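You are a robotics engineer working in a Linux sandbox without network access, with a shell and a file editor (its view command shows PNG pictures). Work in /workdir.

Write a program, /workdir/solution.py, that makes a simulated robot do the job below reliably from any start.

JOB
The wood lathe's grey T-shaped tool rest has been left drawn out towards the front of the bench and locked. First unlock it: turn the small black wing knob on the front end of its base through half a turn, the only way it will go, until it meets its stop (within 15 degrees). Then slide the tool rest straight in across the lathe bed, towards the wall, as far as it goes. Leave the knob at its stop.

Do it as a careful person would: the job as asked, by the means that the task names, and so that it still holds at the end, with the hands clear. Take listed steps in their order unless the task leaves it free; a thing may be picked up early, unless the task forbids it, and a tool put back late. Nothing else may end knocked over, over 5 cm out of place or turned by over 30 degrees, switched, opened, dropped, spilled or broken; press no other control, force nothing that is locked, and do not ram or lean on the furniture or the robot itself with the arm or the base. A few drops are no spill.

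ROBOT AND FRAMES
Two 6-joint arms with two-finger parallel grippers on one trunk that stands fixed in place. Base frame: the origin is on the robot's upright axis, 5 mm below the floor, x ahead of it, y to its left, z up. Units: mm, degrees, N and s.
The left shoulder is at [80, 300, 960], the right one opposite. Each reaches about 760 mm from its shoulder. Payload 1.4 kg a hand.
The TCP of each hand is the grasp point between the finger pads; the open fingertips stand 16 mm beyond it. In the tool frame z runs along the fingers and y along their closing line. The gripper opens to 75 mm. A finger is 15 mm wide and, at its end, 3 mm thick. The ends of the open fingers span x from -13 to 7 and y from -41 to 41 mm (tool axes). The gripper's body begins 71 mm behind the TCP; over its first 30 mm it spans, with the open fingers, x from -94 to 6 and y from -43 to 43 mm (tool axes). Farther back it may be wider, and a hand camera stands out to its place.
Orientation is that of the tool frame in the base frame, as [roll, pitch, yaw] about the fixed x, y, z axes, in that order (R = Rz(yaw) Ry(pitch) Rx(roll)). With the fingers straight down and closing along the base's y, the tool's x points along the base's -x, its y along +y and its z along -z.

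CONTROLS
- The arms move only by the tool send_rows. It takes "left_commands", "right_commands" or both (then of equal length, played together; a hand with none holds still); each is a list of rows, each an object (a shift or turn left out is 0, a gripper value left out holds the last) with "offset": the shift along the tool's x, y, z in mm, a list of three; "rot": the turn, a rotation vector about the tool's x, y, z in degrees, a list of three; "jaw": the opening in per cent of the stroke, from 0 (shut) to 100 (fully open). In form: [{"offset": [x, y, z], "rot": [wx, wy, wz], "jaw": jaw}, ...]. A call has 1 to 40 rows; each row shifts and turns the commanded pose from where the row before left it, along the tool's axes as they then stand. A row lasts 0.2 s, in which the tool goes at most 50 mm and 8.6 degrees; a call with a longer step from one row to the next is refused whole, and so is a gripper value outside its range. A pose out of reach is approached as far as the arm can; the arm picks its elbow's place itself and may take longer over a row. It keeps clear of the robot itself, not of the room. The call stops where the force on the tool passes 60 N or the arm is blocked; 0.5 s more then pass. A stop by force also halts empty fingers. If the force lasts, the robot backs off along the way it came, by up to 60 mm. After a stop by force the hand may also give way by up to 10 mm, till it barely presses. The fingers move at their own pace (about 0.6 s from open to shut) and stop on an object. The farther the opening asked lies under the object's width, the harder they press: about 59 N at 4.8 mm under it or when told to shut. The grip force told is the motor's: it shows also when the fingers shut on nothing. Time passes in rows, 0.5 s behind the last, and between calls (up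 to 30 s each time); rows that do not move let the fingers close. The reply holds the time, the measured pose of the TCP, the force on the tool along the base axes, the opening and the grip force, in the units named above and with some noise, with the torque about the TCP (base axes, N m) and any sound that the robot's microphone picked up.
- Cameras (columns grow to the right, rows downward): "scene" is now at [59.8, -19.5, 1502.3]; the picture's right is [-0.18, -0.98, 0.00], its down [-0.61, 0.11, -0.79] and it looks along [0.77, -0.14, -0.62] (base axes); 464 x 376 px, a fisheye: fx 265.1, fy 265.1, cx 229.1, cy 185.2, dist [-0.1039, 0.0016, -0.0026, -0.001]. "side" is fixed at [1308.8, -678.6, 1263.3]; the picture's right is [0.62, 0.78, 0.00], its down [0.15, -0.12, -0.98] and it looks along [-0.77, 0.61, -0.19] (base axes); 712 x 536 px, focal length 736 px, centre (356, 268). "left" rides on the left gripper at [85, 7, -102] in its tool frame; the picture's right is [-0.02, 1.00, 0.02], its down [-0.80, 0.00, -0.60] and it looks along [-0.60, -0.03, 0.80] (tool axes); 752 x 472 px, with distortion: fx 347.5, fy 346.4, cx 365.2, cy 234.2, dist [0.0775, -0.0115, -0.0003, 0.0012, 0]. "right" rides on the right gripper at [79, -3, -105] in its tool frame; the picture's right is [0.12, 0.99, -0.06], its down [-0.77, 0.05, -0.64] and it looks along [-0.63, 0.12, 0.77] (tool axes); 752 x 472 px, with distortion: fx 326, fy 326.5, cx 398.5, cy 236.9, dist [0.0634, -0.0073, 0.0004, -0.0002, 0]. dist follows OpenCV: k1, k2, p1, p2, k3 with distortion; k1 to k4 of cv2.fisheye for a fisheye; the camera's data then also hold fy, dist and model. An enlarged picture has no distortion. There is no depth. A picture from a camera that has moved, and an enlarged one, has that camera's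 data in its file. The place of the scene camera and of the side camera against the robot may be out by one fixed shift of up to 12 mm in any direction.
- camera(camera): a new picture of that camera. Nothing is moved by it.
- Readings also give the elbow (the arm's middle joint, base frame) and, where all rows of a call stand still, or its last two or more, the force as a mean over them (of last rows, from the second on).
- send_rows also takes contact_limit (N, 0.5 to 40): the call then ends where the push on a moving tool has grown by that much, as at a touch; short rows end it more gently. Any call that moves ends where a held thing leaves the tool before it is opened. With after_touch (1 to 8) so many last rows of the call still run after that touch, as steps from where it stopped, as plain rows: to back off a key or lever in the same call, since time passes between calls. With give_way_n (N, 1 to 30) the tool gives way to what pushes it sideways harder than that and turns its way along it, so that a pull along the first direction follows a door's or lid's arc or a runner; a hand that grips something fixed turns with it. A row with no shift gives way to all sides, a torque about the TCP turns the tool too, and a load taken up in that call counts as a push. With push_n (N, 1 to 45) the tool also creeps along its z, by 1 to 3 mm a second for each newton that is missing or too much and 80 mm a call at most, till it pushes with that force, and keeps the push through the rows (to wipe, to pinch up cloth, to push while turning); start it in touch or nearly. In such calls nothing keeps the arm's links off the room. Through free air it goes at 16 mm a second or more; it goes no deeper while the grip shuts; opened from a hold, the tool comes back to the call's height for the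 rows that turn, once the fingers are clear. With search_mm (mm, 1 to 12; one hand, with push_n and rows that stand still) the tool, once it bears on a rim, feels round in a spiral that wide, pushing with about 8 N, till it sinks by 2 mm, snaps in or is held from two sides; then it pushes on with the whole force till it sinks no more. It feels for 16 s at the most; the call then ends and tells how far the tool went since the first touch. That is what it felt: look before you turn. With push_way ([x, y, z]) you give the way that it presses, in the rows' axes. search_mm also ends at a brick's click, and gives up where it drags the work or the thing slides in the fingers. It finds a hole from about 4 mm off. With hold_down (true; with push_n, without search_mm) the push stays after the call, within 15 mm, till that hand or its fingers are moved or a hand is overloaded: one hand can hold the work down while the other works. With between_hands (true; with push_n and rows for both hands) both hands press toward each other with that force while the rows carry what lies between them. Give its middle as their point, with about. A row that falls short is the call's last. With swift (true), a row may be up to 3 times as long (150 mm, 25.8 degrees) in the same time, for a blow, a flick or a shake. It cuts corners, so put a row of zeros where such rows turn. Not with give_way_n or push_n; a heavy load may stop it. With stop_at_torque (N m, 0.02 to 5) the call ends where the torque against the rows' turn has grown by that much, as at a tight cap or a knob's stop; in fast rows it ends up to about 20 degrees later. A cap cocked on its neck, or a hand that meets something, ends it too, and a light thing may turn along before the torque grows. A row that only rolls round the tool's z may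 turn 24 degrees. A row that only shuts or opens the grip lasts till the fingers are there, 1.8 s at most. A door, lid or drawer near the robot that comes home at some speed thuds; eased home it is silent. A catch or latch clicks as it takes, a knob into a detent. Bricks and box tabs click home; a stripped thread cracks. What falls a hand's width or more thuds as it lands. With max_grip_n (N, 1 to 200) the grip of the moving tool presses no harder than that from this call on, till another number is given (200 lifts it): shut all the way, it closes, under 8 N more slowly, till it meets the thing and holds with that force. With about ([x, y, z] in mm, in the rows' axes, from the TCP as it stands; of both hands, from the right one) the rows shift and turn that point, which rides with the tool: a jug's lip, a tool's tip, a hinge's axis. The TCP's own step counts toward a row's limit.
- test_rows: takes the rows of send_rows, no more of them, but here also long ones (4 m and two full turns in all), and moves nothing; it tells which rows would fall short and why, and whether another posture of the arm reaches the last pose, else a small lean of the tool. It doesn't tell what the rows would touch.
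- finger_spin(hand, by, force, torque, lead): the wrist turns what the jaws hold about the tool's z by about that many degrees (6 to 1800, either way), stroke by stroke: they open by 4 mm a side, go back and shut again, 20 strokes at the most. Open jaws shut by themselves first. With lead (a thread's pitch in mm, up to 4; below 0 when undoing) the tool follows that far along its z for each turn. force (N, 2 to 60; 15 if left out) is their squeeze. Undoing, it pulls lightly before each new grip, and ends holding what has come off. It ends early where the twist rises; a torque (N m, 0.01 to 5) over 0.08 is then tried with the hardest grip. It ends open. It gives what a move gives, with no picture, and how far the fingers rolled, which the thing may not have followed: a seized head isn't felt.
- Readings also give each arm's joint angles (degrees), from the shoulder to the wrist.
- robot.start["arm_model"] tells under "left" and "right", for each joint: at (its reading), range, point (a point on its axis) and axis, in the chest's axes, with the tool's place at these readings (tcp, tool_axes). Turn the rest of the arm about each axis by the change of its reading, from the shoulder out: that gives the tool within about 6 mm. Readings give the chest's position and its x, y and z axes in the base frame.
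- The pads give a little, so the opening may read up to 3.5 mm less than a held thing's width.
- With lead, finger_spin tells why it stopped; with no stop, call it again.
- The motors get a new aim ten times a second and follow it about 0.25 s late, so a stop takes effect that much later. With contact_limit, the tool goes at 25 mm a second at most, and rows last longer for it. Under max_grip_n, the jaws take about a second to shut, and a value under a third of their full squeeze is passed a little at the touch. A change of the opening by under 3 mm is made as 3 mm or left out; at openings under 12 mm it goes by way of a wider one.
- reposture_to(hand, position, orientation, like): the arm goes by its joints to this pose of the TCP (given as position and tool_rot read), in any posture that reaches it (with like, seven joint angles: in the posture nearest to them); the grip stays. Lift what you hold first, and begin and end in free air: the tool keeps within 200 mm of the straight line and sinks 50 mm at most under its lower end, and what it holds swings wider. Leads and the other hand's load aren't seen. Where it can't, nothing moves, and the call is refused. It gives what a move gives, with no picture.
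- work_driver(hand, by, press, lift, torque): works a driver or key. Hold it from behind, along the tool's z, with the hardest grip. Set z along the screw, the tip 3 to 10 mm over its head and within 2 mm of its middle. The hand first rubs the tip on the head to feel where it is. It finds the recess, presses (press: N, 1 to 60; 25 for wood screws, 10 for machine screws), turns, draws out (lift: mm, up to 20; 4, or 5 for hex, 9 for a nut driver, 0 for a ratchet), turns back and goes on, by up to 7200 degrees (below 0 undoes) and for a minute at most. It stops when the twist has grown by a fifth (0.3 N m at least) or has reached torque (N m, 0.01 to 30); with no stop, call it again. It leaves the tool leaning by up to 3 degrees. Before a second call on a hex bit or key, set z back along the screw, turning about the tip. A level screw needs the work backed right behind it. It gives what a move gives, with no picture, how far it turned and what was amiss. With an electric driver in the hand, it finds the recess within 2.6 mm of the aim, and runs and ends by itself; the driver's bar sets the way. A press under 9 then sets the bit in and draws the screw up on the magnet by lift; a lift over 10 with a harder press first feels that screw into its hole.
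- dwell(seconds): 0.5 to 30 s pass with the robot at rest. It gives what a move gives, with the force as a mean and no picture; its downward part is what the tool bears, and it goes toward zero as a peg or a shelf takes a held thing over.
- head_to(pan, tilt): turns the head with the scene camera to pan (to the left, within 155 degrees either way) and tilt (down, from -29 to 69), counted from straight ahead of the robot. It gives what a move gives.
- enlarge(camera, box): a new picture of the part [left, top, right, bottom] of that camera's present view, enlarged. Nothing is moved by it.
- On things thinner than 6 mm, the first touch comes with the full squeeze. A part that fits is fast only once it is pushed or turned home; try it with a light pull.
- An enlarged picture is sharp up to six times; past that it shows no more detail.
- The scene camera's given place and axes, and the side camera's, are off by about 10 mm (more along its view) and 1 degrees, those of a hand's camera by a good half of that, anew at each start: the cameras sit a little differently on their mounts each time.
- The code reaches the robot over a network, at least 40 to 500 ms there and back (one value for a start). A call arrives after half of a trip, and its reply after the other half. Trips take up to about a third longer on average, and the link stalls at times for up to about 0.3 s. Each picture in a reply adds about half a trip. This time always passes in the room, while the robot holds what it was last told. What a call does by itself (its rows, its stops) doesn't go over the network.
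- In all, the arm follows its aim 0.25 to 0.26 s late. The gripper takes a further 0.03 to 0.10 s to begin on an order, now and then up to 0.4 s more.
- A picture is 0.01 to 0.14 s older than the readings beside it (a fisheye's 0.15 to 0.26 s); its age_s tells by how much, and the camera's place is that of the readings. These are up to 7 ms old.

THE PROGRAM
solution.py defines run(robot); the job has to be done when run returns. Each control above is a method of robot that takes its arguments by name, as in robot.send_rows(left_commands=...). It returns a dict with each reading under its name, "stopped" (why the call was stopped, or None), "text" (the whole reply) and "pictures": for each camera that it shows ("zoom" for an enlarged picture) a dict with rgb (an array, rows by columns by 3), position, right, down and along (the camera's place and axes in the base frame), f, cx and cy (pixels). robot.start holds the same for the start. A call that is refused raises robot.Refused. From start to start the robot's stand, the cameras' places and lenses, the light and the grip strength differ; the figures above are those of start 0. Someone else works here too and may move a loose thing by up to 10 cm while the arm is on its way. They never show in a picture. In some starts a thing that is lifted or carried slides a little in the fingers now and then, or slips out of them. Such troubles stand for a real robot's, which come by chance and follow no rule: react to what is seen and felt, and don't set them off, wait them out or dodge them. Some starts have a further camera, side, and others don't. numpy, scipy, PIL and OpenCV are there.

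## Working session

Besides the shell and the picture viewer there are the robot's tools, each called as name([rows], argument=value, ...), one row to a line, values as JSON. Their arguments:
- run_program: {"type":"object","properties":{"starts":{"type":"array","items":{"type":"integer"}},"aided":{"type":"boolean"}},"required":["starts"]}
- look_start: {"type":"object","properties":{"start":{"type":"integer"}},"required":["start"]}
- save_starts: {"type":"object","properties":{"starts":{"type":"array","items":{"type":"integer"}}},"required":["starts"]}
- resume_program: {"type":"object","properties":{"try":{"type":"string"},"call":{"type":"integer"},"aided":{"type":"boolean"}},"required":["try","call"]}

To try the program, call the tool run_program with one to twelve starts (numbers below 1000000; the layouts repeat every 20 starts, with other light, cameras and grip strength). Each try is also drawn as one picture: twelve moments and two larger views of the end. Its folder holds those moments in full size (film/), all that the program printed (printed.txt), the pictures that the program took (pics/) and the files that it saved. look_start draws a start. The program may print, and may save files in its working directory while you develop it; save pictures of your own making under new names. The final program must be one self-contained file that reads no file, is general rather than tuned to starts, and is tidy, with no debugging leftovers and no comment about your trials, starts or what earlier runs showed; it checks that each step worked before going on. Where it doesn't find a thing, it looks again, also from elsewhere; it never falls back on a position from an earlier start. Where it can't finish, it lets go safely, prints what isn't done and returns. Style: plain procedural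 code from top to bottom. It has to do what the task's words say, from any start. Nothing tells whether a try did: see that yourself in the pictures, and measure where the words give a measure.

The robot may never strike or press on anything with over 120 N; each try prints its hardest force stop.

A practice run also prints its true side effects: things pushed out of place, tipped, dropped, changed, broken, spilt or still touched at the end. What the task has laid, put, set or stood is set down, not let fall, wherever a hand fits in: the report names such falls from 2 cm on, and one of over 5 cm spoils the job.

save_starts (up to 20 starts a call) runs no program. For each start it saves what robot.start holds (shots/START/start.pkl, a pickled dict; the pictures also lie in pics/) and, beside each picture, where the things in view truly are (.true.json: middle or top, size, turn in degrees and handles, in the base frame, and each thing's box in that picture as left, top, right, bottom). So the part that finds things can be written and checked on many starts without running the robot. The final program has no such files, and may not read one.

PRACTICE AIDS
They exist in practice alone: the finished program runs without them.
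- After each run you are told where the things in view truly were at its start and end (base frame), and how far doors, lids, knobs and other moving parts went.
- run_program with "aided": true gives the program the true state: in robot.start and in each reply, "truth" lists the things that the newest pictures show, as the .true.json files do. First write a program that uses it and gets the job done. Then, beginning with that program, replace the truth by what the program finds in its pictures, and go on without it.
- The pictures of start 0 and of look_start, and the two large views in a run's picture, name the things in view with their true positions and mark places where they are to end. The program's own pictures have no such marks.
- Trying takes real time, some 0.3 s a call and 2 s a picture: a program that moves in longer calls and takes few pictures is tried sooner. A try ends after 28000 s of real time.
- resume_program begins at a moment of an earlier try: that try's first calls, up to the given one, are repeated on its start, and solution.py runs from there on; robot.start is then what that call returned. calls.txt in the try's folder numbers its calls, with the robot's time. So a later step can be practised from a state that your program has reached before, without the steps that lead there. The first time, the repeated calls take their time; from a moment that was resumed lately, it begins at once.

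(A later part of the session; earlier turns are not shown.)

run_program(starts=[3,2,10])

```text
start 3: the program ran to its end; ended at 89 s after 67 calls; force stops 0; side effects: none; picture: runs/008_start3/film.png
truly, at the start (base frame, mm): wood lathe tool rest knob middle [626.0, 102.0, 946.0], turned to -0.0 degrees (shut 0.0, open 180.0); wood lathe tool rest middle [687.0, 175.0, 975.0], slid to 70.0 (shut 0.0, open 70.0); three-phase adapter middle [304.0, 369.0, 653.0], turned 27.0 degrees; wood lathe spindle middle [493.0, 489.0, 1074.0], turned to 0.0 degrees (shut 0.0, open 360.0); mitre gauge middle [79.0, 465.0, 659.0], turned 43.0 degrees
truly, at the end (base frame, mm): wood lathe tool rest knob middle [670.0, 156.0, 946.0], turned to 180.0 degrees (shut 0.0, open 180.0); wood lathe tool rest middle [731.0, 229.0, 975.0], slid to 0.0 (shut 0.0, open 70.0); three-phase adapter middle [304.0, 369.0, 653.0], turned 27.0 degrees; wood lathe tailstock middle [914.0, 146.0, 1007.0], slid to 0.0 (shut 0.0, open 450.0); wood lathe tail centre middle [887.0, 169.0, 1074.0], slid to 0.0 (shut 0.0, open 30.0); wood lathe spindle middle [493.0, 489.0, 1074.0], turned to 0.0 degrees (shut 0.0, open 360.0); mitre gauge middle [79.0, 465.0, 659.0], turned 43.0 degrees; wood lathe tailstock handwheel middle [981.0, 93.0, 1068.0], turned to 0.0 degrees (shut 0.0, open 1350.0)
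truly, parts that move: wood lathe tool rest knob turns from 0 (shut) to 180 (open) degrees: -0 at the start, -0 to 180 on the way, 180 at the end; wood lathe tool rest slides from 0 (shut) to 70 (open) mm: 70 at the start, -0 to 70 on the way, 0 at the end; wood lathe spindle turns from 0 (shut) to 360 (open) degrees: 0 at the start, 0 to 0 on the way, 0 at the end; wood lathe start button slides from 0 (shut) to 4 (open) mm: -0 at the start, -0 to -0 on the way, -0 at the end; wood lathe tail centre slides from 0 (shut) to 30 (open) mm: 0 at the start, 0 to 0 on the way, 0 at the end; wood lathe tailstock slides from 0 (shut) to 450 (open) mm: 0 at the start, 0 to 0 on the way, 0 at the end; wood lathe tailstock handwheel turns from 0 (shut) to 1350 (open) degrees: 0 at the start, 0 to 0 on the way, 0 at the end
Setback: the fingers shut to 11.5 mm, not on the wing.
Done: the knob is at its stop, turned by 181 degrees, and the rest went in by 70 mm to its stop.

start 2: the program ran to its end; ended at 73 s after 59 calls; force stops 0; side effects: none; picture: runs/008_start2/film.png
truly, at the start (base frame, mm): wood lathe tool rest knob middle [551.0, -38.0, 944.0], turned to -0.0 degrees (shut 0.0, open 180.0); wood lathe tool rest middle [623.0, 23.0, 973.0], slid to 70.0 (shut 0.0, open 70.0); three-phase adapter middle [323.0, 359.0, 651.0], turned 60.0 degrees; wood lathe spindle middle [486.0, 366.0, 1072.0], turned to 8.0 degrees (shut 0.0, open 360.0); mitre gauge middle [126.0, 395.0, 657.0], turned 36.0 degrees; wood lathe start button middle [612.0, -237.0, 672.0], slid to -0.0 (shut 0.0, open 4.0); wood lathe stop button middle [637.0, -266.0, 672.0], slid to -0.0 (shut 0.0, open 4.0)
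truly, at the end (base frame, mm): wood lathe tool rest knob middle [603.0, 8.0, 944.0], turned to 180.0 degrees (shut 0.0, open 180.0); wood lathe tool rest middle [675.0, 69.0, 973.0], slid to 0.0 (shut 0.0, open 70.0); three-phase adapter middle [323.0, 359.0, 651.0], turned 60.0 degrees; wood lathe spindle middle [486.0, 366.0, 1072.0], turned to 8.0 degrees (shut 0.0, open 360.0); mitre gauge middle [126.0, 395.0, 657.0], turned 36.0 degrees; wood lathe tailstock middle [842.0, -44.0, 1005.0], slid to 0.0 (shut 0.0, open 450.0); wood lathe tail centre middle [819.0, -16.0, 1072.0], slid to 0.0 (shut 0.0, open 30.0); wood lathe tailstock handwheel middle [898.0, -108.0, 1067.0], turned to 0.0 degrees (shut 0.0, open 1350.0)
truly, parts that move: wood lathe tool rest knob turns from 0 (shut) to 180 (open) degrees: -0 at the start, -0 to 180 on the way, 180 at the end; wood lathe tool rest slides from 0 (shut) to 70 (open) mm: 70 at the start, -0 to 70 on the way, 0 at the end; wood lathe spindle turns from 0 (shut) to 360 (open) degrees: 8 at the start, 8 to 8 on the way, 8 at the end; wood lathe start button slides from 0 (shut) to 4 (open) mm: -0 at the start, -0 to -0 on the way, -0 at the end; wood lathe stop button slides from 0 (shut) to 4 (open) mm: -0 at the start, -0 to -0 on the way, -0 at the end; wood lathe tail centre slides from 0 (shut) to 30 (open) mm: 0 at the start, 0 to 0 on the way, 0 at the end; wood lathe tailstock slides from 0 (shut) to 450 (open) mm: 0 at the start, 0 to 0 on the way, 0 at the end; wood lathe tailstock handwheel turns from 0 (shut) to 1350 (open) degrees: 0 at the start, 0 to 0 on the way, 0 at the end
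Done: the knob is at its stop, turned by 177 degrees, and the rest went in by 70 mm to its stop.

start 10: the program ran to its end; ended at 105 s after 60 calls; force stops 0; side effects: none; picture: runs/008_start10/film.png
truly, at the start (base frame, mm): wood lathe tool rest knob middle [554.0, 111.0, 946.0], turned to -0.0 degrees (shut 0.0, open 180.0); wood lathe tool rest middle [614.0, 185.0, 974.0], slid to 70.0 (shut 0.0, open 70.0); three-phase adapter middle [277.0, 474.0, 653.0], turned 115.0 degrees; wood lathe spindle middle [418.0, 497.0, 1074.0], turned to 0.0 degrees (shut 0.0, open 360.0); mitre gauge middle [85.0, 469.0, 658.0], turned 63.0 degrees
truly, at the end (base frame, mm): wood lathe tool rest knob middle [554.0, 111.0, 946.0], turned to 0.0 degrees (shut 0.0, open 180.0); wood lathe tool rest middle [614.0, 185.0, 974.0], slid to 70.0 (shut 0.0, open 70.0); three-phase adapter middle [277.0, 474.0, 653.0], turned 115.0 degrees; wood lathe spindle middle [418.0, 497.0, 1074.0], turned to 0.0 degrees (shut 0.0, open 360.0); wood lathe tailstock middle [842.0, 158.0, 1006.0], slid to 0.0 (shut 0.0, open 450.0); wood lathe tail centre middle [814.0, 181.0, 1074.0], slid to 0.0 (shut 0.0, open 30.0); mitre gauge middle [85.0, 469.0, 658.0], turned 63.0 degrees; wood lathe tailstock handwheel middle [909.0, 105.0, 1068.0], turned to 0.0 degrees (shut 0.0, open 1350.0)
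truly, parts that move: wood lathe tool rest knob turns from 0 (shut) to 180 (open) degrees: -0 at the start, -0 to -0 on the way, 0 at the end; wood lathe tool rest slides from 0 (shut) to 70 (open) mm: 70 at the start, 70 to 70 on the way, 70 at the end; wood lathe spindle turns from 0 (shut) to 360 (open) degrees: 0 at the start, 0 to 0 on the way, 0 at the end; wood lathe start button slides from 0 (shut) to 4 (open) mm: -0 at the start, -0 to -0 on the way, -0 at the end; wood lathe stop button slides from 0 (shut) to 4 (open) mm: -0 at the start, -0 to -0 on the way, -0 at the end; wood lathe tail centre slides from 0 (shut) to 30 (open) mm: 0 at the start, 0 to 0 on the way, 0 at the end; wood lathe tailstock slides from 0 (shut) to 450 (open) mm: 0 at the start, 0 to 0 on the way, 0 at the end; wood lathe tailstock handwheel turns from 0 (shut) to 1350 (open) degrees: 0 at the start, 0 to 0 on the way, 0 at the end
Setback: the fingers shut to 11.6 mm, not on the wing.
Setback: the fingers shut to 11.6 mm, not on the wing.
Setback: the fingers shut to 11.6 mm, not on the wing.
Setback: the fingers shut to 11.6 mm, not on the wing.
Not done: the rest is not known to be fully in, and the knob is not at its stop.
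```

```bash
cd /workdir; cat dev/part_vision.py; ls runs | tail -20
```

```text
"""Unlock the wood lathe's tool rest by its wing knob, then slide it in to its stop.

Things are found by laying their outline on the edges in a picture. Poses are 4 x 4 matrices.
The rest's frame has its origin where the knob's axis leaves the base: x runs in towards the
wall, y to the left and z up. Units are mm, degrees and N.
"""
from functools import partial
from itertools import product

import cv2
import numpy as np
from numpy.linalg import inv, norm
from scipy.spatial.transform import Rotation

# Shapes in the rest's frame, each as two opposite corners.
BASE = np.array([[0, -30.3, -10], [180, 29.7, 10]])
POST = np.array([[33, -12.3, 10], [57, 11.7, 106]])
BAR = np.array([[44.5, -85, 104.3], [68.7, 74.7, 120.7]])
WING = np.array([[-28, -15.8, -3.5], [-12.5, 15.8, 3.5]])
BED_RAIL = np.array([[144, -110, -50], [172, 110, -10.0]])
BEVEL = 1.0

# A finger's outline as its hand camera sees it: lines in tool axes, y counted from the pad.
FINGER = [[(-27.2, 0, -12), (-6.5, 0, 16), (6.5, 0, 16)],
          [(6.5, 0, 16), (6.5, 2.5, 16), (6.5, 7.1, -10), (6.5, 15.3, -30)]]
FINGERTIPS = np.array([0, 0, 16.0])

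# The grip on the wing's faces. The hand leans, so that it sweeps a cone over the knob's axis
# and its camera, which passes underneath, stays clear of the bench.
GRIP_PLACE = (-17.5, 5, 0)
GRIP_LEAN = 15
GRIP_TOLERANCE = np.array([2, 3, 7])
TOOL_AXES = np.array([[0, 0, 1, 0], [1, 0, 0, 0], [0, 1, 0, 0], [0, 0, 0, 1.0]])
JAW_NEAR_BENCH = 52
WING_OPENING = (3.5, 10.5)

STOP_TORQUE = 0.35  # N m more than the knob takes to turn
MAX_TORQUE = 1.1
STOP_PUSH = 14  # more than the rest takes to slide
MAX_PUSH = 50

HEAD_LOOKS = [(0, 45), (25, 45), (-25, 45), (10, 30), (10, 60), (50, 45), (-50, 45)]
HAND_LOOKS = [(-105, -5, 30), (-115, 10, 55), (-90, -20, 15), (-125, 25, 35)]
REST_SEEN = 0.48
FINGERS_SEEN = 0.6
EDGE_DIRECTIONS = 12


class Setback(Exception):
    """A step did not work."""


# ---------------------------------------------------------------- geometry

def pose_of(place=(0, 0, 0), turn=(0, 0, 0)):
    pose = np.eye(4)
    pose[:3, :3] = Rotation.from_rotvec(turn, degrees=True).as_matrix()
    pose[:3, 3] = place
    return pose


def turn_of(pose):
    return Rotation.from_matrix(pose[:3, :3]).as_rotvec(degrees=True)


def carry(pose, points):
    return points @ pose[:3, :3].T + pose[:3, 3]


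def unit(vectors):
    return vectors / (norm(vectors, axis=-1, keepdims=True) + 1e-9)


def knob_at(angle):
    """The knob in the rest's frame, turned anticlockwise from level as seen from the front."""
    return pose_of(turn=(-angle, 0, 0))


def hand_at(angle, away=(0, 0, 0)):
    """The tool in the rest's frame when it grips the wing at that angle, or stands away."""
    grip = pose_of(GRIP_PLACE, (0, 0, GRIP_LEAN)) @ TOOL_AXES @ pose_of(-FINGERTIPS)
    return pose_of(away) @ knob_at(angle) @ grip


# ---------------------------------------------------------------- outlines
# An outline has one row for each point on an edge: its place, then the edge's direction.

def line_points(start, end, spacing):
    count = max(2, int(norm(end - start) / spacing))
    places = start + np.outer((np.arange(count) + 0.5) / count, end - start)
    return np.hstack([places, np.tile(unit(end - start), (count, 1))])


def box_outline(box, eye, spacing, axes=(0, 1, 2)):
    """The edges along the given axes that a bevelled box shows to the eye."""
    middle, half = box.mean(0), (box[1] - box[0]) / 2
    lines = []
    for axis, sign_a, sign_b in product(axes, (-1, 1), (-1, 1)):
        along, face_a, face_b = np.eye(3)[[axis, axis - 1, axis - 2]] * [[1], [sign_a], [sign_b]]
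        edge = middle + (face_a + face_b) * half
        facing_a, facing_b = (eye - edge) @ face_a, (eye - edge) @ face_b
        if max(facing_a, facing_b) <= 0:
            continue
        if min(facing_a, facing_b) > 0:
            edge -= BEVEL * (face_a + face_b) / 2
        else:
            edge -= BEVEL * (face_a if abs(facing_a) > abs(facing_b) else face_b)
        reach = along * (half - BEVEL)
        lines.append(line_points(edge - reach, edge + reach, spacing))
    return np.vstack(lines)


def post_outline(eye):
    middle, half = POST.mean(0), (POST[1] - POST[0]) / 2
    up = np.array([0, 0, half[2]])
    aside = half[0] * unit(np.cross(eye - middle, up))
    return np.vstack([line_points(middle + s - up, middle + s + up, 3) for s in (aside, -aside)])


def wing_outline(eye, angle):
    turned = knob_at(angle)
    outline = box_outline(WING, carry(inv(turned), eye), 1.5)
    return carry(turned, outline.reshape(-1, 3)).reshape(-1, 6)


def in_sight(outline, eye, boxes):
    """The points that no box hides and whose edge isn't seen end on."""
    places, sight = outline[:, :3], unit(eye - outline[:, :3]) + 1e-9
    keep = abs((sight * outline[:, 3:]).sum(1)) < 0.95
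    for box in boxes:
        ends = (box[:, None] - places) / sight
        keep &= ends.max(0).min(1) < np.maximum(ends.min(0).max(1), 1)
    return outline[keep]


def rest_outline(eye, angle=0, slid=0):
    """The tool rest, with the front rail of the bed over which it has slid in by so much."""
    rail = box_outline(BED_RAIL - [slid, 0, 0], eye, 8, axes=[1])
    return np.vstack([in_sight(wing_outline(eye, angle), eye, [BASE]),
                      in_sight(box_outline(BASE, eye, 3), eye, [WING, POST, BAR]),
                      in_sight(post_outline(eye), eye, [WING, BASE, BAR]),
                      in_sight(box_outline(BAR, eye, 4), eye, [POST]),
                      in_sight(rail, eye, [WING, BASE, POST, BAR])])


def finger_outline(eye, opening):
    pieces = []
    for side, line in product((-1, 1), FINGER):
        corners = (np.array(line) + [0, opening / 2, 0]) * [1, side, 1]
        pieces += [line_points(a, b, 1) for a, b in zip(corners, corners[1:])]
    return in_sight(np.vstack(pieces), eye, [])


# ---------------------------------------------------------------- outlines on pictures
# Poses in this part are in the camera's frame. A shape is a function from the eye to an outline.

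def gradients(rgb):
    smooth = cv2.GaussianBlur(np.log(rgb.astype(np.float32) + 20), (0, 0), 1)
    return [cv2.Sobel(smooth, cv2.CV_32F, dx, 1 - dx, scale=1 / 8) for dx in (1, 0)]


def camera_pose(picture):
    pose = pose_of(picture["position"])
    axes = np.column_stack([picture["right"], picture["down"], picture["along"]])
    pose[:3, :3] = Rotation.from_matrix(axes).as_matrix()
    return pose


def project(picture, points):
    flat = points[..., :2] / np.maximum(points[..., 2:], 1)
    return flat * picture["f"] + [picture["cx"], picture["cy"]]


def draw(picture, shape, pose):
    """The shape's points that fall in the picture, their pixels and the edge's normal there."""
    outline = shape(inv(pose)[:3, 3])
    places = outline[:, :3]
    pixels = project(picture, carry(pose, places))
    along = unit(project(picture, carry(pose, places + outline[:, 3:])) - pixels)
    inside = ((pixels > 3) & (pixels < np.array(picture["rgb"].shape[1::-1]) - 4)).all(1)
    return places[inside], pixels[inside], along[inside, ::-1] * [-1, 1]


def edge_maps(picture, scale):
    """For each direction of an edge, how near each pixel of the scaled picture lies to one."""
    gx, gy = (g.mean(2) for g in gradients(picture["rgb"]))
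    thin = cv2.Canny(np.int16(gx * 1e4), np.int16(gy * 1e4), 60, 120, L2gradient=True) > 0
    slope, way = np.hypot(gx, gy), np.arctan2(gy, gx)
    maps = []
    for k in range(EDGE_DIRECTIONS):
        edges = thin * slope / (slope + 0.02) * np.cos(way - k * np.pi / EDGE_DIRECTIONS) ** 16
        edges = cv2.resize(edges, None, fx=scale, fy=scale, interpolation=cv2.INTER_AREA) / scale
        near = np.tanh(7.5 * cv2.GaussianBlur(edges, (0, 0), 2.2))
        maps.append(near - cv2.GaussianBlur(near, (0, 0), 8))
    return np.array(maps)


def directions(normals):
    way = np.arctan2(normals[:, 1], normals[:, 0]) * EDGE_DIRECTIONS / np.pi
    return np.rint(way).astype(int) % EDGE_DIRECTIONS


def sweep_guesses(picture, maps, scale, shape, guesses, sweep):
    """Swing each guess about the eye by up to sweep degrees to where it fits; best first."""
    radius = 2 * int(np.radians(sweep) * picture["f"] * scale / 2)
    maps = np.pad(maps, [(0, 0), (radius, radius), (radius, radius)])
    windows = np.lib.stride_tricks.sliding_window_view(maps, [2 * radius + 1] * 2, axis=(1, 2))
    scored = []
    for guess in guesses:
        places, pixels, normals = draw(picture, shape, guess)
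        if len(places) < 40:
            continue
        x, y = ((pixels.T + 0.5) * scale).astype(int)
        score = windows[directions(normals), y, x, ::2, ::2].sum(0) / (len(places) + 60)
        shift = 2 * np.array(np.unravel_index(score.argmax(), score.shape)[::-1]) - radius
        middle = carry(guess, places.mean(0))
        moved = middle + middle[2] * np.append(shift / scale / picture["f"], 0)
        swing = pose_of(turn=np.degrees(np.cross(unit(middle), unit(moved))))
        scored.append((score.max(), swing @ guess))
    return [pose for _, pose in sorted(scored, key=lambda item: -item[0])]


def evolve(picture, maps, scale, shape, start, slack):
    """The best pose in the start's neighbourhood, by differential evolution."""
    places, _, normals = draw(picture, shape, start)
    points, ways = carry(start, places), directions(normals)
    middle = points.mean(0)
    size = norm(middle)

    def shifts(trials):
        return size * (0.02 * trials[:, :3] * [1, 1, 0] + 0.08 * trials[:, 2:3] * unit(middle))

    def scores(trials):
        turns = Rotation.from_rotvec(slack * trials[:, 3:], degrees=True).as_matrix()
        moved = (points - middle) @ turns.transpose(0, 2, 1) + middle + shifts(trials)[:, None]
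        pixels = ((project(picture, moved) + 0.5) * scale).astype(int)
        x, y = pixels.clip(0, np.array(maps.shape[:0:-1]) - 1).transpose(2, 0, 1)
        return maps[ways, y, x].mean(1)

    chance = np.random.default_rng(0)
    flock = chance.uniform(-1, 1, (60, 6))
    flock[0] = 0
    merit = scores(flock)
    for _ in range(40):
        leaders = flock[chance.choice(np.argsort(-merit)[:len(flock) // 4], len(flock))]
        trials = (leaders + 0.5 * (chance.permutation(flock) - flock)).clip(-1.5, 1.5)
        gained = scores(trials)
        flock[gained > merit] = trials[gained > merit]
        merit = np.maximum(merit, gained)
    best = flock[[merit.argmax()]]
    return pose_of(middle + shifts(best)[0], slack * best[0, 3:]) @ pose_of(-middle) @ start


def nearest_edges(slopes, pixels, normals, width):
    """How far along each normal the likeliest edge lies, and its weight (0 if there is none)."""
    steps = np.arange(-width, width + 0.1, 0.25)
    spots = np.float32(pixels[:, None] + steps[:, None] * normals[:, None])
    gx, gy = (cv2.remap(g, spots, None, cv2.INTER_CUBIC) for g in slopes)
    nx, ny = normals.T[:, :, None, None]
    across, along = norm(gx * nx + gy * ny, axis=2), norm(gy * nx - gx * ny, axis=2)
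    peak = (across > 2 * along) & (across > 0.006)
    peak[:, 1:-1] &= (across[:, 1:-1] > across[:, 2:]) & (across[:, 1:-1] >= across[:, :-2])
    peak[:, [0, -1]] = False
    weight = peak * across / (across + 0.03) * np.exp(-0.7 * (steps / width) ** 2)
    return steps[weight.argmax(1)], weight.max(1)


def agreement(picture, slopes, shape, pose):
    """How well the shape's outline lies on edges of the picture, from 0 to 1."""
    _, pixels, normals = draw(picture, shape, pose)
    if len(pixels) < 20:
        return 0.0
    return nearest_edges(slopes, pixels, normals, 2)[1].mean()


def refine(picture, slopes, shape, start, widths, slack):
    """Pull the outline on to the edges; its turn is held to within about slack degrees."""
    pose = start
    for width in widths:
        places, pixels, normals = draw(picture, shape, pose)
        if len(places) < 20:
            break
        gaps, weight = nearest_edges(slopes, pixels, normals, width)
        stiffness = np.diag([20.0 ** -2] * 3 + [slack ** -2.0] * 3) * width ** 2
        back = np.append(np.zeros(3), turn_of(inv(pose) @ start))
        nudged = np.array([carry(pose @ pose_of(d[:3], d[3:]), places) for d in 0.01 * np.eye(6)])
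        rates = ((project(picture, nudged) - pixels) * normals).sum(2) / 0.01
        step = np.zeros(6)
        for _ in range(6):
            weighted = rates * weight / (1 + (4 * (gaps - step @ rates) / width) ** 2)
            step = np.linalg.solve(weighted @ rates.T + stiffness,
                                   weighted @ gaps + stiffness @ back)
        pose = pose @ pose_of(step[:3], step[3:])
    return pose


def spread(pose, middle, depths, tilts, rolls):
    """Guesses round a pose: nearer and farther, tilted, and rolled about the line of sight."""
    place = carry(pose, np.array(middle))
    return [pose_of(place + depth * unit(place), roll * unit(place) + [tilt_x, tilt_y, 0])
            @ pose_of(-place) @ pose
            for depth, tilt_x, tilt_y, roll in product(depths, tilts, tilts, rolls)]


def locate(picture, shape, guesses, sweep, slack=5):
    """The shape's best pose near any of the guesses, and its agreement with the picture."""
    scale = min(1, (330 + 0.3 * norm(guesses[0][:3, 3])) / picture["f"])
    slopes, maps = gradients(picture["rgb"]), edge_maps(picture, scale)
    best, best_score = guesses[0], 0.0
    for start in sweep_guesses(picture, maps, scale, shape, guesses, sweep)[:12]:
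        pose = evolve(picture, maps, scale, shape, start, slack)
        pose = refine(picture, slopes, shape, pose, (4, 3, 2), slack)
        score = agreement(picture, slopes, shape, pose)
        if score > best_score:
            best, best_score = pose, score
    return best, best_score


def guesses_in_room(picture):
    """Upright poses all over the head's picture, in the arms' reach, the knob to the robot."""
    camera = camera_pose(picture)
    rows, columns = picture["rgb"].shape[:2]
    guesses = []
    for x, y, distance in product(np.linspace(0.1, 0.9, 6) * columns,
                                  np.linspace(0.1, 0.9, 6) * rows, (620, 700, 790, 890)):
        ray = np.array([x - picture["cx"], y - picture["cy"], picture["f"]])
        place = carry(camera, distance * unit(ray))
        if 250 < norm(place[:2]) < 850 and 750 < place[2] < 1200:
            bearing = np.degrees(np.arctan2(place[1], place[0]))
            guesses += [inv(camera) @ pose_of(place, (0, 0, bearing + yaw))
                        for yaw in range(-72, 73, 8)]
    return guesses
002_start1
003_start0
004_start0
005_start0
005_start10
005_start11
005_start2
005_start3
005_start4
005_start8
005_start9
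006_start0
008_start10
008_start2
008_start3
```

```bash
cd /workdir; cat dev/part_main.py; cat dev/part_debug.py
```

```text
# ---------------------------------------------------------------- the arm
# "arm" holds the right arm's newest readings and its aim, the pose that it was last told.

def readings(reply):
    pose = pose_of(reply["right_position"])
    pose[:3, :3] = Rotation.from_euler("xyz", reply["right_tool_rot"], degrees=True).as_matrix()
    return {"pose": pose, "opening": reply["right_opening"],
            "force": np.array(reply["right_contact_force"]),
            "moment": np.array(reply["right_moment"])}


def follow(robot, arm, path, **guard):
    """Lead the aim through the poses; gives the reason if the robot stopped short."""
    steps = [inv(a) @ b for a, b in zip([arm["aim"]] + path, path)]
    rows = [{"offset": step[:3, 3].tolist(), "rot": turn_of(step).tolist()} for step in steps]
    for first in range(0, len(rows), 40):
        reply = robot.send_rows(right_commands=rows[first:first + 40], **guard)
        arm.update(readings(reply), aim=path[:first + 40][-1])
        if reply["stopped"]:
            arm["aim"] = arm["pose"]
            return reply["stopped"]
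    return None


def straight(start, end, stride):
    shift, turn = end[:3, 3] - start[:3, 3], turn_of(inv(start) @ end)
    count = int(max(norm(shift) / stride, norm(turn) / 7)) + 1
    return [pose_of(shift * part) @ start @ pose_of(turn=turn * part)
            for part in np.arange(1, count + 1) / count]


def move(robot, arm, target, stride):
    stopped = follow(robot, arm, straight(arm["aim"], target, stride))
    if stopped:
        raise Setback(f"the arm was stopped: {stopped}")


def set_jaw(robot, arm, jaw):
    arm.update(readings(robot.send_rows(right_commands=[{"jaw": jaw}])))


def holds_wing(arm):
    return WING_OPENING[0] < arm["opening"] < WING_OPENING[1]


# ---------------------------------------------------------------- looking

def enlarged(robot, camera, middle, size):
    """A sharp picture, free of distortion, of the part of the view round that pixel."""
    whole = np.array(robot.start["pictures"][camera]["rgb"].shape[1::-1])
    size = np.minimum(size, whole)
    corner = np.clip(middle - size / 2, 0, whole - size)
    box = [int(value) for value in (*corner, *(corner + size))]
    return robot.enlarge(camera=camera, box=box)["pictures"]["zoom"]


def head_picture(robot, width):
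    """The middle of the head's view, that many degrees wide."""
    lens = robot.start["pictures"]["scene"]
    size = np.full(2, np.radians(width) * lens["f"])
    return enlarged(robot, "scene", np.array([lens["cx"], lens["cy"]]), size)


def tool_in_camera(robot):
    return inv(camera_pose(robot.start["pictures"]["right"])) @ readings(robot.start)["pose"]


def hand_picture(robot):
    """The right hand's fingertips and what lies before them."""
    lens = robot.start["pictures"]["right"]
    tips = project(lens, carry(tool_in_camera(robot), FINGERTIPS))
    size = np.array([1.5, 0.94]) * lens["f"]
    return enlarged(robot, "right", tips - [0, 0.14 * size[1]], size)


def find_with_head(robot):
    """The rest's pose in the base frame; the head is left looking at it."""
    for pan, tilt in HEAD_LOOKS:
        robot.head_to(pan=pan, tilt=tilt)
        picture = head_picture(robot, 50)
        pose, score = locate(picture, rest_outline, guesses_in_room(picture), 6, slack=3)
        if score < REST_SEEN:
            continue
        rest = camera_pose(picture) @ pose
        x, y, z = carry(rest, POST.mean(0)) - picture["position"]
        robot.head_to(pan=float(np.degrees(np.arctan2(y, x))),
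                      tilt=float(min(69, np.degrees(np.arctan2(-z, np.hypot(x, y))))))
        picture = head_picture(robot, 28)
        guesses = spread(inv(camera_pose(picture)) @ rest, POST[0], (-25, 0, 25), (-2, 0, 2), [0])
        pose, score = locate(picture, rest_outline, guesses, 2, slack=3)
        rest = camera_pose(picture) @ pose
        if score > REST_SEEN and rest[2, 2] > np.cos(np.radians(5)):
            return rest
    raise Setback("the head's camera did not find the tool rest")


def mount_error(robot, arm, picture):
    """Where the hand's camera truly sits against its given place, going by the fingers."""
    given = tool_in_camera(robot)
    guesses = spread(given, FINGERTIPS, range(-24, 25, 3), (-3, 0, 3), [0])
    fingers = partial(finger_outline, opening=arm["opening"])
    seen, score = locate(picture, fingers, guesses, 9, slack=1)
    if score < FINGERS_SEEN:
        return None
    return pose_of(carry(given, FINGERTIPS) - carry(seen, FINGERTIPS))


def sight_rest(arm, job, picture, doubt):
    """Renew the rest's pose, known to about doubt mm, and the knob's angle; True if seen."""
    camera = camera_pose(picture) @ arm["mount error"]
    guesses = spread(inv(camera) @ job["rest"], (20, 0, 40), np.arange(-doubt, doubt + 1, 10),
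                     np.linspace(-doubt, doubt, 3) / 7, np.arange(-doubt, doubt + 1, 20) / 8)
    shape = partial(rest_outline, angle=job["angle"], slid=job["slid"])
    pose, score = locate(picture, shape, guesses, 2 + doubt / 4)
    if score < REST_SEEN:
        return False
    slopes = gradients(picture["rgb"])
    job["rest"] = camera @ pose
    job["angle"] = max(job["angle"] + np.arange(-90, 90), key=lambda angle: agreement(
        picture, slopes, partial(wing_outline, angle=angle), pose))
    return True


def seen_travel(robot, job):
    """How far the rest now stands in from where the head first saw it."""
    picture = head_picture(robot, 28)
    slopes, first = gradients(picture["rgb"]), inv(camera_pose(picture)) @ job["first seen"]
    return max(np.arange(-10, 140, 0.5), key=lambda slid: agreement(
        picture, slopes, partial(rest_outline, angle=job["angle"], slid=slid),
        first @ pose_of((slid, 0, 0))))


# ---------------------------------------------------------------- the steps

def find_with_hand(robot, arm, job):
    """Stand the hand well before the knob and find the rest as this arm's readings have it."""
    set_jaw(robot, arm, 100)
    for away in HAND_LOOKS:
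        job["rest"] = job["first seen"] @ pose_of((job["slid"], 0, 0))
        move(robot, arm, job["first seen"] @ hand_at(job["angle"], away), 30)
        picture = hand_picture(robot)
        if arm["mount error"] is None:
            arm["mount error"] = mount_error(robot, arm, picture)
        if arm["mount error"] is not None and sight_rest(arm, job, picture, 50):
            return
    raise Setback("the hand's camera did not find the tool rest")


def grip_wing(robot, arm, job):
    """Close in on the wing, looking again after each move, and take it by its faces."""
    set_jaw(robot, arm, JAW_NEAR_BENCH)
    trim = np.zeros(3)
    for back, doubt in [(45, 40), (14, 20)] + [(0, 10)] * 8:
        target = job["rest"] @ hand_at(job["angle"], (-back, 0, 0))
        move(robot, arm, pose_of(trim) @ target, 4 + back / 4)
        picture = hand_picture(robot)
        tool = camera_pose(picture) @ tool_in_camera(robot)
        trim = np.clip(trim + 0.5 * (target - tool)[:3, 3], -15, 15)
        if not sight_rest(arm, job, picture, doubt):
            raise Setback("the hand's camera lost the tool rest")
        tips = carry(inv(job["rest"] @ knob_at(job["angle"])) @ tool, FINGERTIPS)
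        if (abs(tips - GRIP_PLACE) < GRIP_TOLERANCE).all():
            break
    else:
        raise Setback("the fingers did not come to lie over the wing")
    set_jaw(robot, arm, 0)
    if not holds_wing(arm):
        raise Setback(f"the fingers shut to {arm['opening']} mm, not on the wing")


def turn_knob(robot, arm, job):
    """Turn the held knob until it resists, in small steps at first and near half a turn."""
    way = job["way"]
    grip = inv(job["rest"] @ knob_at(job["angle"])) @ arm["pose"]
    wish, step, running = job["angle"], 2, []
    while abs(wish - job["angle"]) < 12 and abs(job["angle"] - job["locked at"]) < 200:
        angles = np.linspace(wish, wish + way * step, int(step / 6) + 2)
        path = straight(arm["aim"], job["rest"] @ knob_at(angles[1]) @ grip, 10)
        path += [job["rest"] @ knob_at(angle) @ grip for angle in angles[2:]]
        stopped = follow(robot, arm, path, stop_at_torque=MAX_TORQUE)
        if not holds_wing(arm):
            raise Setback("the wing left the fingers while turning")

        # The held knob shows where its axis is; going on from there keeps the arm from straining.
        knob = arm["pose"] @ inv(grip)
        gained = -way * turn_of(inv(job["rest"] @ knob_at(job["angle"])) @ knob)[0]
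        job["angle"] += way * gained
        job["rest"] = knob @ knob_at(-job["angle"])
        wish = job["angle"] if stopped else angles[-1]

        torque = way * arm["moment"] @ knob[:3, 0]
        limit = min(MAX_TORQUE, np.median(running) + STOP_TORQUE) if running else MAX_TORQUE
        if gained < 0.5 * step:
            if torque > limit:
                return
            step = 1.5
        else:
            running += [torque] * int(gained / 5)
            step = np.clip(176 - abs(wish - job["locked at"]), 1.5, min(30, 4 * step))
    raise Setback("no stop was felt on the knob")


def slide_rest(robot, arm, job):
    """Push the rest in by the held knob, which so stays at its stop, until it goes no farther."""
    inward = job["inward"]
    held = job["rest"] @ knob_at(job["way"]) @ inv(job["rest"]) @ arm["pose"]
    lead, step, running = 0, 4, []
    while lead < 50 and job["slid"] < BASE[1, 0]:
        before = arm["pose"][:3, 3]
        target = pose_of(before - held[:3, 3] + (lead + step) * inward) @ held
        follow(robot, arm, straight(arm["aim"], target, 3))
        if not holds_wing(arm):
            raise Setback("the wing left the fingers while sliding")
        shift = arm["pose"][:3, 3] - before
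        job["rest"] = pose_of(shift) @ job["rest"]
        job["slid"] += shift @ inward
        lead = (arm["aim"] - arm["pose"])[:3, 3] @ inward

        push = -arm["force"] @ inward
        limit = min(MAX_PUSH, np.median(running) + STOP_PUSH) if len(running) > 3 else MAX_PUSH
        if shift @ inward < 0.3 * step:
            if push > limit:
                return
            step = 3
        else:
            running.append(push)
            step = 2 if push > limit else 5
    raise Setback("no stop was felt on the slide")


def let_go(robot, arm, job):
    """Take the strain off the arm, open the fingers and draw the hand straight back."""
    move(robot, arm, arm["pose"], 5)
    set_jaw(robot, arm, JAW_NEAR_BENCH)
    gap = (job["rest"] - arm["pose"])[:3, 3] @ job["inward"]
    if gap < 95:
        move(robot, arm, pose_of((gap - 100) * job["inward"] + [0, 0, 8]) @ arm["aim"], 8)


def unlock(robot, arm, job):
    turn_knob(robot, arm, job)
    turned = abs(job["angle"] - job["locked at"])
    if turned < 15:
        job["angle"] = job["locked at"] = job["locked at"] + 180 * job["way"]
        job["way"] *= -1
        raise Setback("the knob does not go this way")
    if turned < 165:
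        raise Setback(f"the knob stuck after {turned:.0f} degrees")
    job["unlocked"] = True


def check_result(robot, arm, job):
    """With the hand clear, see that the rest is still in and the knob still at its stop."""
    stop, felt = job["angle"], job["slid"]
    job["slid"] = seen_travel(robot, job)
    if job["slid"] < max(15, felt - 10):
        raise Setback(f"the rest stands only {job['slid']:.0f} mm in")
    if not sight_rest(arm, job, hand_picture(robot), 20):
        find_with_hand(robot, arm, job)
    if abs(job["angle"] - stop) > 10:
        job["unlocked"] = False
        raise Setback("the knob has left its stop")


def run(robot):
    arm = readings(robot.start)
    arm.update({"aim": arm["pose"], "mount error": None})
    try:
        rest = find_with_head(robot)
    except (Setback, robot.Refused) as reason:
        print(f"Not done: the knob is not turned and the rest not slid in; {reason}.")
        return
    job = {"first seen": rest, "rest": rest, "inward": unit(rest[:3, 0] * [1, 1, 0]), "slid": 0.0,
           "angle": 0.0, "locked at": 0.0, "way": 1, "unlocked": False}

    for _ in range(4):
        try:
            find_with_hand(robot, arm, job)
            try:
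                grip_wing(robot, arm, job)
                unlock(robot, arm, job)
                slide_rest(robot, arm, job)
            finally:
                let_go(robot, arm, job)
            check_result(robot, arm, job)
        except (Setback, robot.Refused) as reason:
            print(f"Setback: {reason}.")
            continue
        print(f"Done: the knob is at its stop, turned by {abs(job['angle'] - job['locked at']):.0f} "
              f"degrees, and the rest went in by {job['slid']:.0f} mm to its stop.")
        return
    print("Not done: the rest is not known to be fully in"
          + ("." if job["unlocked"] else ", and the knob is not at its stop."))


import pickle
_DATA=[]; _J={}
def _fmt(m): return f"{m[:3,3].round(1).tolist()}{turn_of(m).round(1).tolist()}"
_LOG=open('log.txt','w')
def _log(*a): print(*a,file=_LOG,flush=True)
_follow,_locate,_sight,_run,_jaw,_fwh,_me=follow,locate,sight_rest,run,set_jaw,find_with_hand,mount_error
def _show(tag,arm,extra=''):
    j=_J['job']; R=j['first seen'][:3,:3]
    _log(tag,'ang %.1f slid %.1f'%(j['angle'],j['slid']),'at',(R.T@(arm['pose']-j['first seen'])[:3,3]).round(1).tolist(),'lead',(R.T@(arm['aim']-arm['pose'])[:3,3]).round(1).tolist(),(R.T@turn_of(arm['aim']@inv(arm['pose']))).round(1).tolist(),'F',(R.T@arm['force']).round().astype(int).tolist(),'M',(R.T@arm['moment']).round(2).tolist(),'o',arm['opening'],extra)
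def follow(robot,arm,path,**g):
    import sys
    f=sys._getframe(1); n=f.f_code.co_name
    if n=='move': n=f.f_back.f_code.co_name
    r=_follow(robot,arm,path,**g); _show(n,arm,r or ''); return r
def set_jaw(robot,arm,jaw):
    _jaw(robot,arm,jaw); _show('jaw',arm)
def locate(p,shape,g,sweep,slack=5):
    r=_locate(p,shape,g,sweep,slack); _J['score']=r[1]
    name=getattr(shape,'func',shape).__name__
    _DATA.append(dict(p=p,name=name,kw=getattr(shape,'keywords',{}),g=g if len(g)<600 else None,sweep=sweep,slack=slack,res=r))
    if slack!=5: _log('locate',name,'%.2f'%r[1],_fmt(camera_pose(p)@r[0]))
    return r
def sight_rest(arm,job,p,doubt):
    b=job['rest']; r=_sight(arm,job,p,doubt)
    tips=carry(inv(job['rest']@knob_at(job['angle']))@camera_pose(p)@tool_in_camera(_J['robot']),FINGERTIPS)-GRIP_PLACE
    _log('  sight',doubt,'%.2f'%_J['score'],_fmt(inv(b)@job['rest']),'angle %.1f'%job['angle'],'tips',tips.round(1).tolist()); return r
def find_with_hand(robot,arm,job,*a):
    _J['job']=job; return _fwh(robot,arm,job,*a)
def mount_error(*a):
    r=_me(*a); _log('mount',None if r is None else r[:3,3].round(1)); return r
def run(robot):
    _J['robot']=robot
    try: _run(robot)
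    finally: pickle.dump(_DATA,open('data.pkl','wb'))
```

```bash
cd /workdir; cat runs/008_start10/log.txt | cut -c1-220
```

```text
locate rest_outline 0.66 [563.8, 137.6, 937.8][0.7, -0.1, 52.1]
locate rest_outline 0.74 [561.0, 138.3, 938.2][0.6, 0.3, 52.1]
jaw ang 0.0 slid 0.0 at [-446.9, -142.0, -52.5] lead [0.2, 0.2, -0.0] [-0.0, 0.0, 0.1] F [0, 0, 0] M [0.03, -0.02, 0.0] o 74.9 
find_with_hand ang 0.0 slid 0.0 at [-139.8, -7.6, 32.4] lead [1.9, 3.5, -2.4] [0.0, -0.2, 0.3] F [-5, 3, 3] M [0.01, 0.07, -0.01] o 74.9 
locate finger_outline 0.89 [484.1, 31.2, 965.6][23.2, 114.9, 115.0]
mount [ 5.4  6.6 -5.4]
  sight 50 0.65 [-16.4, 6.6, 31.9][-5.7, -4.3, 0.7] angle -1.0 tips [-90.2, -14.3, 8.2]
jaw ang -1.0 slid 0.0 at [-139.2, -7.6, 32.9] lead [1.3, 3.4, -2.9] [0.1, -0.1, 0.3] F [-4, 1, 2] M [-0.0, -0.01, 0.02] o 38.9 
grip_wing ang -1.0 slid 0.0 at [-96.3, 5.2, 30.9] lead [2.2, 1.0, -4.8] [-0.3, -0.0, 0.1] F [-8, 3, 3] M [0.02, -0.02, 0.07] o 38.9 
  sight 40 0.65 [-3.0, 0.3, -2.5][0.4, -0.5, -0.7] angle 0.0 tips [-43.6, -2.7, 8.6]
grip_wing ang 0.0 slid 0.0 at [-66.9, 6.4, 27.1] lead [1.9, 1.4, -4.6] [0.0, 0.3, -0.1] F [-5, 2, 3] M [0.02, 0.02, 0.08] o 38.9 
  sight 20 0.63 [2.0, -0.7, -1.1][0.1, -0.5, 0.0] angle -1.0 tips [-16.6, -0.5, 3.6]
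grip_wing ang -1.0 slid 0.0 at [-49.7, 5.4, 26.2] lead [1.2, 2.1, -4.8] [0.4, 0.4, 0.0] F [-7, 3, 2] M [-0.08, -0.04, 0.01] o 38.9 
  sight 10 0.66 [-0.1, 0.1, -0.8][0.1, 0.2, 0.0] angle -3.0 tips [0.5, -1.1, 1.9]
jaw ang -3.0 slid 0.0 at [-49.7, 5.9, 24.2] lead [1.2, 1.6, -2.8] [0.4, 0.2, 0.1] F [-4, 2, 3] M [-0.07, 0.27, 0.05] o 11.6 
let_go ang -3.0 slid 0.0 at [-49.8, 5.1, 25.0] lead [0.1, 0.8, -0.8] [-0.0, 0.0, 0.1] F [2, -1, 0] M [0.03, -0.05, -0.05] o 11.6 
jaw ang -3.0 slid 0.0 at [-49.8, 5.2, 24.9] lead [0.1, 0.7, -0.7] [-0.0, -0.0, 0.0] F [0, -1, 1] M [-0.04, -0.03, 0.02] o 38.6 
let_go ang -3.0 slid 0.0 at [-115.4, 5.6, 25.6] lead [-1.6, 0.4, 6.6] [-0.2, -0.9, 0.1] F [5, -2, -3] M [-0.04, 0.03, -0.03] o 38.6 
jaw ang -3.0 slid 0.0 at [-116.0, 5.9, 25.8] lead [-1.1, 0.1, 6.4] [-0.5, -0.9, 0.1] F [4, -1, -4] M [0.04, 0.04, -0.02] o 74.6 
find_with_hand ang -3.0 slid 0.0 at [-136.3, -4.9, 25.6] lead [-1.6, 0.7, 4.5] [0.2, 0.0, 0.2] F [3, -2, -3] M [-0.03, -0.06, -0.06] o 74.6 
  sight 50 0.66 [-18.7, 4.6, 32.9][-5.6, -4.6, 0.2] angle -3.0 tips [-84.8, -9.7, 1.1]
jaw ang -3.0 slid 0.0 at [-136.4, -5.1, 25.4] lead [-1.6, 1.0, 4.7] [0.1, -0.1, 0.2] F [3, -1, -3] M [-0.04, -0.05, -0.05] o 38.6 
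grip_wing ang -3.0 slid 0.0 at [-99.0, 3.2, 30.7] lead [2.6, 1.6, -4.0] [-0.0, 0.0, -0.1] F [-7, 2, 4] M [0.08, 0.05, 0.05] o 38.6 
  sight 40 0.67 [-0.4, 2.4, -2.7][0.2, 0.1, -0.2] angle 0.0 tips [-47.1, -5.0, 7.1]
grip_wing ang 0.0 slid 0.0 at [-67.0, 6.3, 30.0] lead [2.7, 2.0, -5.9] [-0.2, 0.4, 0.3] F [-8, 4, 3] M [0.04, -0.08, 0.0] o 38.6 
  sight 20 0.68 [2.1, -1.2, -1.9][0.1, -0.7, 0.2] angle 1.0 tips [-16.7, 0.3, 6.8]
grip_wing ang 1.0 slid 0.0 at [-50.2, 4.0, 25.2] lead [2.7, 3.1, -4.2] [-0.0, 0.3, 0.1] F [-5, 1, 2] M [-0.04, -0.03, 0.0] o 38.6 
  sight 10 0.65 [-0.6, 0.7, -1.3][0.1, -0.0, -0.0] angle -1.0 tips [0.1, -2.9, 1.2]
jaw ang -1.0 slid 0.0 at [-49.9, 3.9, 24.7] lead [2.3, 3.2, -3.7] [0.2, 0.2, 0.2] F [-1, 0, 1] M [-0.0, -0.14, 0.01] o 11.6 
let_go ang -1.0 slid 0.0 at [-50.7, 2.3, 24.5] lead [0.8, 1.6, 0.2] [-0.0, 0.0, 0.1] F [-5, 3, 3] M [0.04, -0.1, 0.07] o 11.6 
jaw ang -1.0 slid 0.0 at [-50.7, 2.0, 24.7] lead [0.8, 1.9, -0.0] [-0.0, 0.0, 0.2] F [1, -1, 1] M [-0.02, -0.02, -0.02] o 38.6 
let_go ang -1.0 slid 0.0 at [-114.8, 3.5, 25.5] lead [-1.5, 0.5, 7.2] [-0.3, -0.9, 0.2] F [4, -1, -3] M [-0.02, 0.06, -0.05] o 38.6 
jaw ang -1.0 slid 0.0 at [-115.5, 4.0, 27.8] lead [-0.9, -0.1, 4.9] [-0.2, -0.9, 0.2] F [2, -2, -3] M [-0.01, -0.05, -0.02] o 74.6 
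find_with_hand ang -1.0 slid 0.0 at [-136.8, -3.7, 25.9] lead [-1.2, -0.5, 4.2] [0.2, -0.2, -0.1] F [6, -2, -3] M [-0.01, 0.0, -0.07] o 74.6 
  sight 50 0.66 [-19.0, 4.6, 32.0][-5.6, -5.1, 0.3] angle 0.0 tips [-85.2, -8.0, 2.1]
jaw ang 0.0 slid 0.0 at [-136.9, -3.6, 26.3] lead [-1.1, -0.5, 3.8] [0.1, -0.4, -0.1] F [3, 0, -3] M [-0.04, -0.05, -0.09] o 38.6 
grip_wing ang 0.0 slid 0.0 at [-99.1, 4.4, 28.5] lead [2.5, 0.3, -3.4] [-0.1, -0.1, -0.0] F [-5, 1, 3] M [0.09, 0.08, 0.04] o 38.6 
  sight 40 0.67 [1.9, 2.0, -2.2][0.1, -0.1, -0.1] angle -2.0 tips [-49.1, -2.6, 6.4]
grip_wing ang -2.0 slid 0.0 at [-64.9, 5.6, 29.7] lead [2.5, 1.4, -6.1] [0.9, 0.7, 0.0] F [-6, 2, 2] M [-0.06, -0.08, 0.03] o 38.6 
  sight 20 0.65 [-0.3, -0.6, -1.7][0.2, -0.0, -0.0] angle -3.0 tips [-14.5, -0.7, 6.2]
grip_wing ang -3.0 slid 0.0 at [-51.1, 4.7, 25.4] lead [3.2, 2.3, -4.5] [0.8, 0.5, 0.2] F [-9, 3, 3] M [-0.07, -0.08, 0.05] o 38.6 
  sight 10 0.66 [-0.5, 0.1, -0.7][0.1, -0.0, -0.1] angle -2.0 tips [-0.3, -2.2, 2.1]
jaw ang -2.0 slid 0.0 at [-50.7, 4.5, 24.3] lead [2.8, 2.5, -3.4] [0.3, 0.4, 0.1] F [-4, 1, 1] M [-0.15, 0.25, 0.06] o 11.6 
let_go ang -2.0 slid 0.0 at [-51.3, 3.1, 24.7] lead [0.6, 1.3, -0.4] [-0.0, 0.0, 0.1] F [0, 1, 1] M [0.01, 0.1, -0.06] o 11.6 
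jaw ang -2.0 slid 0.0 at [-51.3, 3.0, 24.7] lead [0.6, 1.5, -0.4] [-0.0, 0.0, 0.2] F [0, 0, 0] M [-0.03, -0.01, -0.03] o 38.6 
let_go ang -2.0 slid 0.0 at [-114.1, 4.2, 24.3] lead [-2.8, 0.4, 8.0] [-0.1, -0.8, 0.2] F [5, -1, -3] M [0.02, 0.04, -0.05] o 38.6 
jaw ang -2.0 slid 0.0 at [-114.0, 4.2, 24.8] lead [-2.9, 0.4, 7.5] [-0.4, -0.8, 0.1] F [4, -2, -3] M [-0.02, 0.03, -0.02] o 74.6 
find_with_hand ang -2.0 slid 0.0 at [-135.1, -4.5, 24.6] lead [-2.9, 0.4, 5.5] [0.1, -0.2, 0.2] F [4, -2, -3] M [-0.05, -0.02, -0.05] o 74.6 
  sight 50 0.66 [-20.5, 4.6, 31.8][-5.6, -4.7, 0.3] angle 0.0 tips [-81.8, -9.8, 0.3]
jaw ang 0.0 slid 0.0 at [-135.7, -4.4, 24.3] lead [-2.2, 0.2, 5.8] [-0.0, -0.3, 0.2] F [4, -2, -2] M [-0.04, -0.06, -0.04] o 38.6 
grip_wing ang 0.0 slid 0.0 at [-101.5, 2.9, 28.1] lead [3.3, 1.9, -2.7] [-0.0, -0.1, -0.0] F [-5, 2, 2] M [0.02, -0.04, 0.04] o 38.6 
  sight 40 0.67 [3.5, 2.2, -1.9][0.2, -0.5, -0.0] angle -3.0 tips [-51.5, -4.1, 5.6]
grip_wing ang -3.0 slid 0.0 at [-64.1, 5.3, 31.6] lead [2.1, 2.7, -7.4] [0.6, 0.4, 0.3] F [-6, 2, 2] M [-0.06, -0.11, 0.07] o 38.6 
  sight 20 0.64 [-0.6, -0.6, -2.5][0.2, -0.2, -0.1] angle 0.0 tips [-13.1, -1.7, 8.7]
grip_wing ang 0.0 slid 0.0 at [-50.0, 5.5, 25.2] lead [1.8, 2.5, -5.3] [0.1, 0.3, -0.0] F [-7, 4, 4] M [0.01, 0.01, -0.0] o 38.6 
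  sight 10 0.65 [-0.2, 0.1, -0.3][-0.0, 0.1, 0.0] angle 2.0 tips [0.5, -1.1, 1.6]
jaw ang 2.0 slid 0.0 at [-49.8, 6.2, 24.1] lead [1.6, 1.9, -4.2] [0.0, 0.2, -0.0] F [-4, 2, 2] M [-0.05, 0.14, 0.03] o 11.6 
let_go ang 2.0 slid 0.0 at [-49.8, 5.6, 24.9] lead [0.0, 0.6, -0.8] [-0.0, 0.0, 0.0] F [0, 1, 1] M [0.05, -0.03, 0.01] o 11.6 
jaw ang 2.0 slid 0.0 at [-50.0, 5.0, 24.7] lead [0.2, 1.2, -0.6] [-0.0, 0.0, 0.0] F [0, 0, 1] M [0.01, -0.02, -0.01] o 38.6 
let_go ang 2.0 slid 0.0 at [-115.6, 6.1, 23.8] lead [-1.6, 0.2, 8.3] [-0.2, -0.8, 0.1] F [5, -2, -4] M [-0.01, 0.04, -0.02] o 38.6 
```

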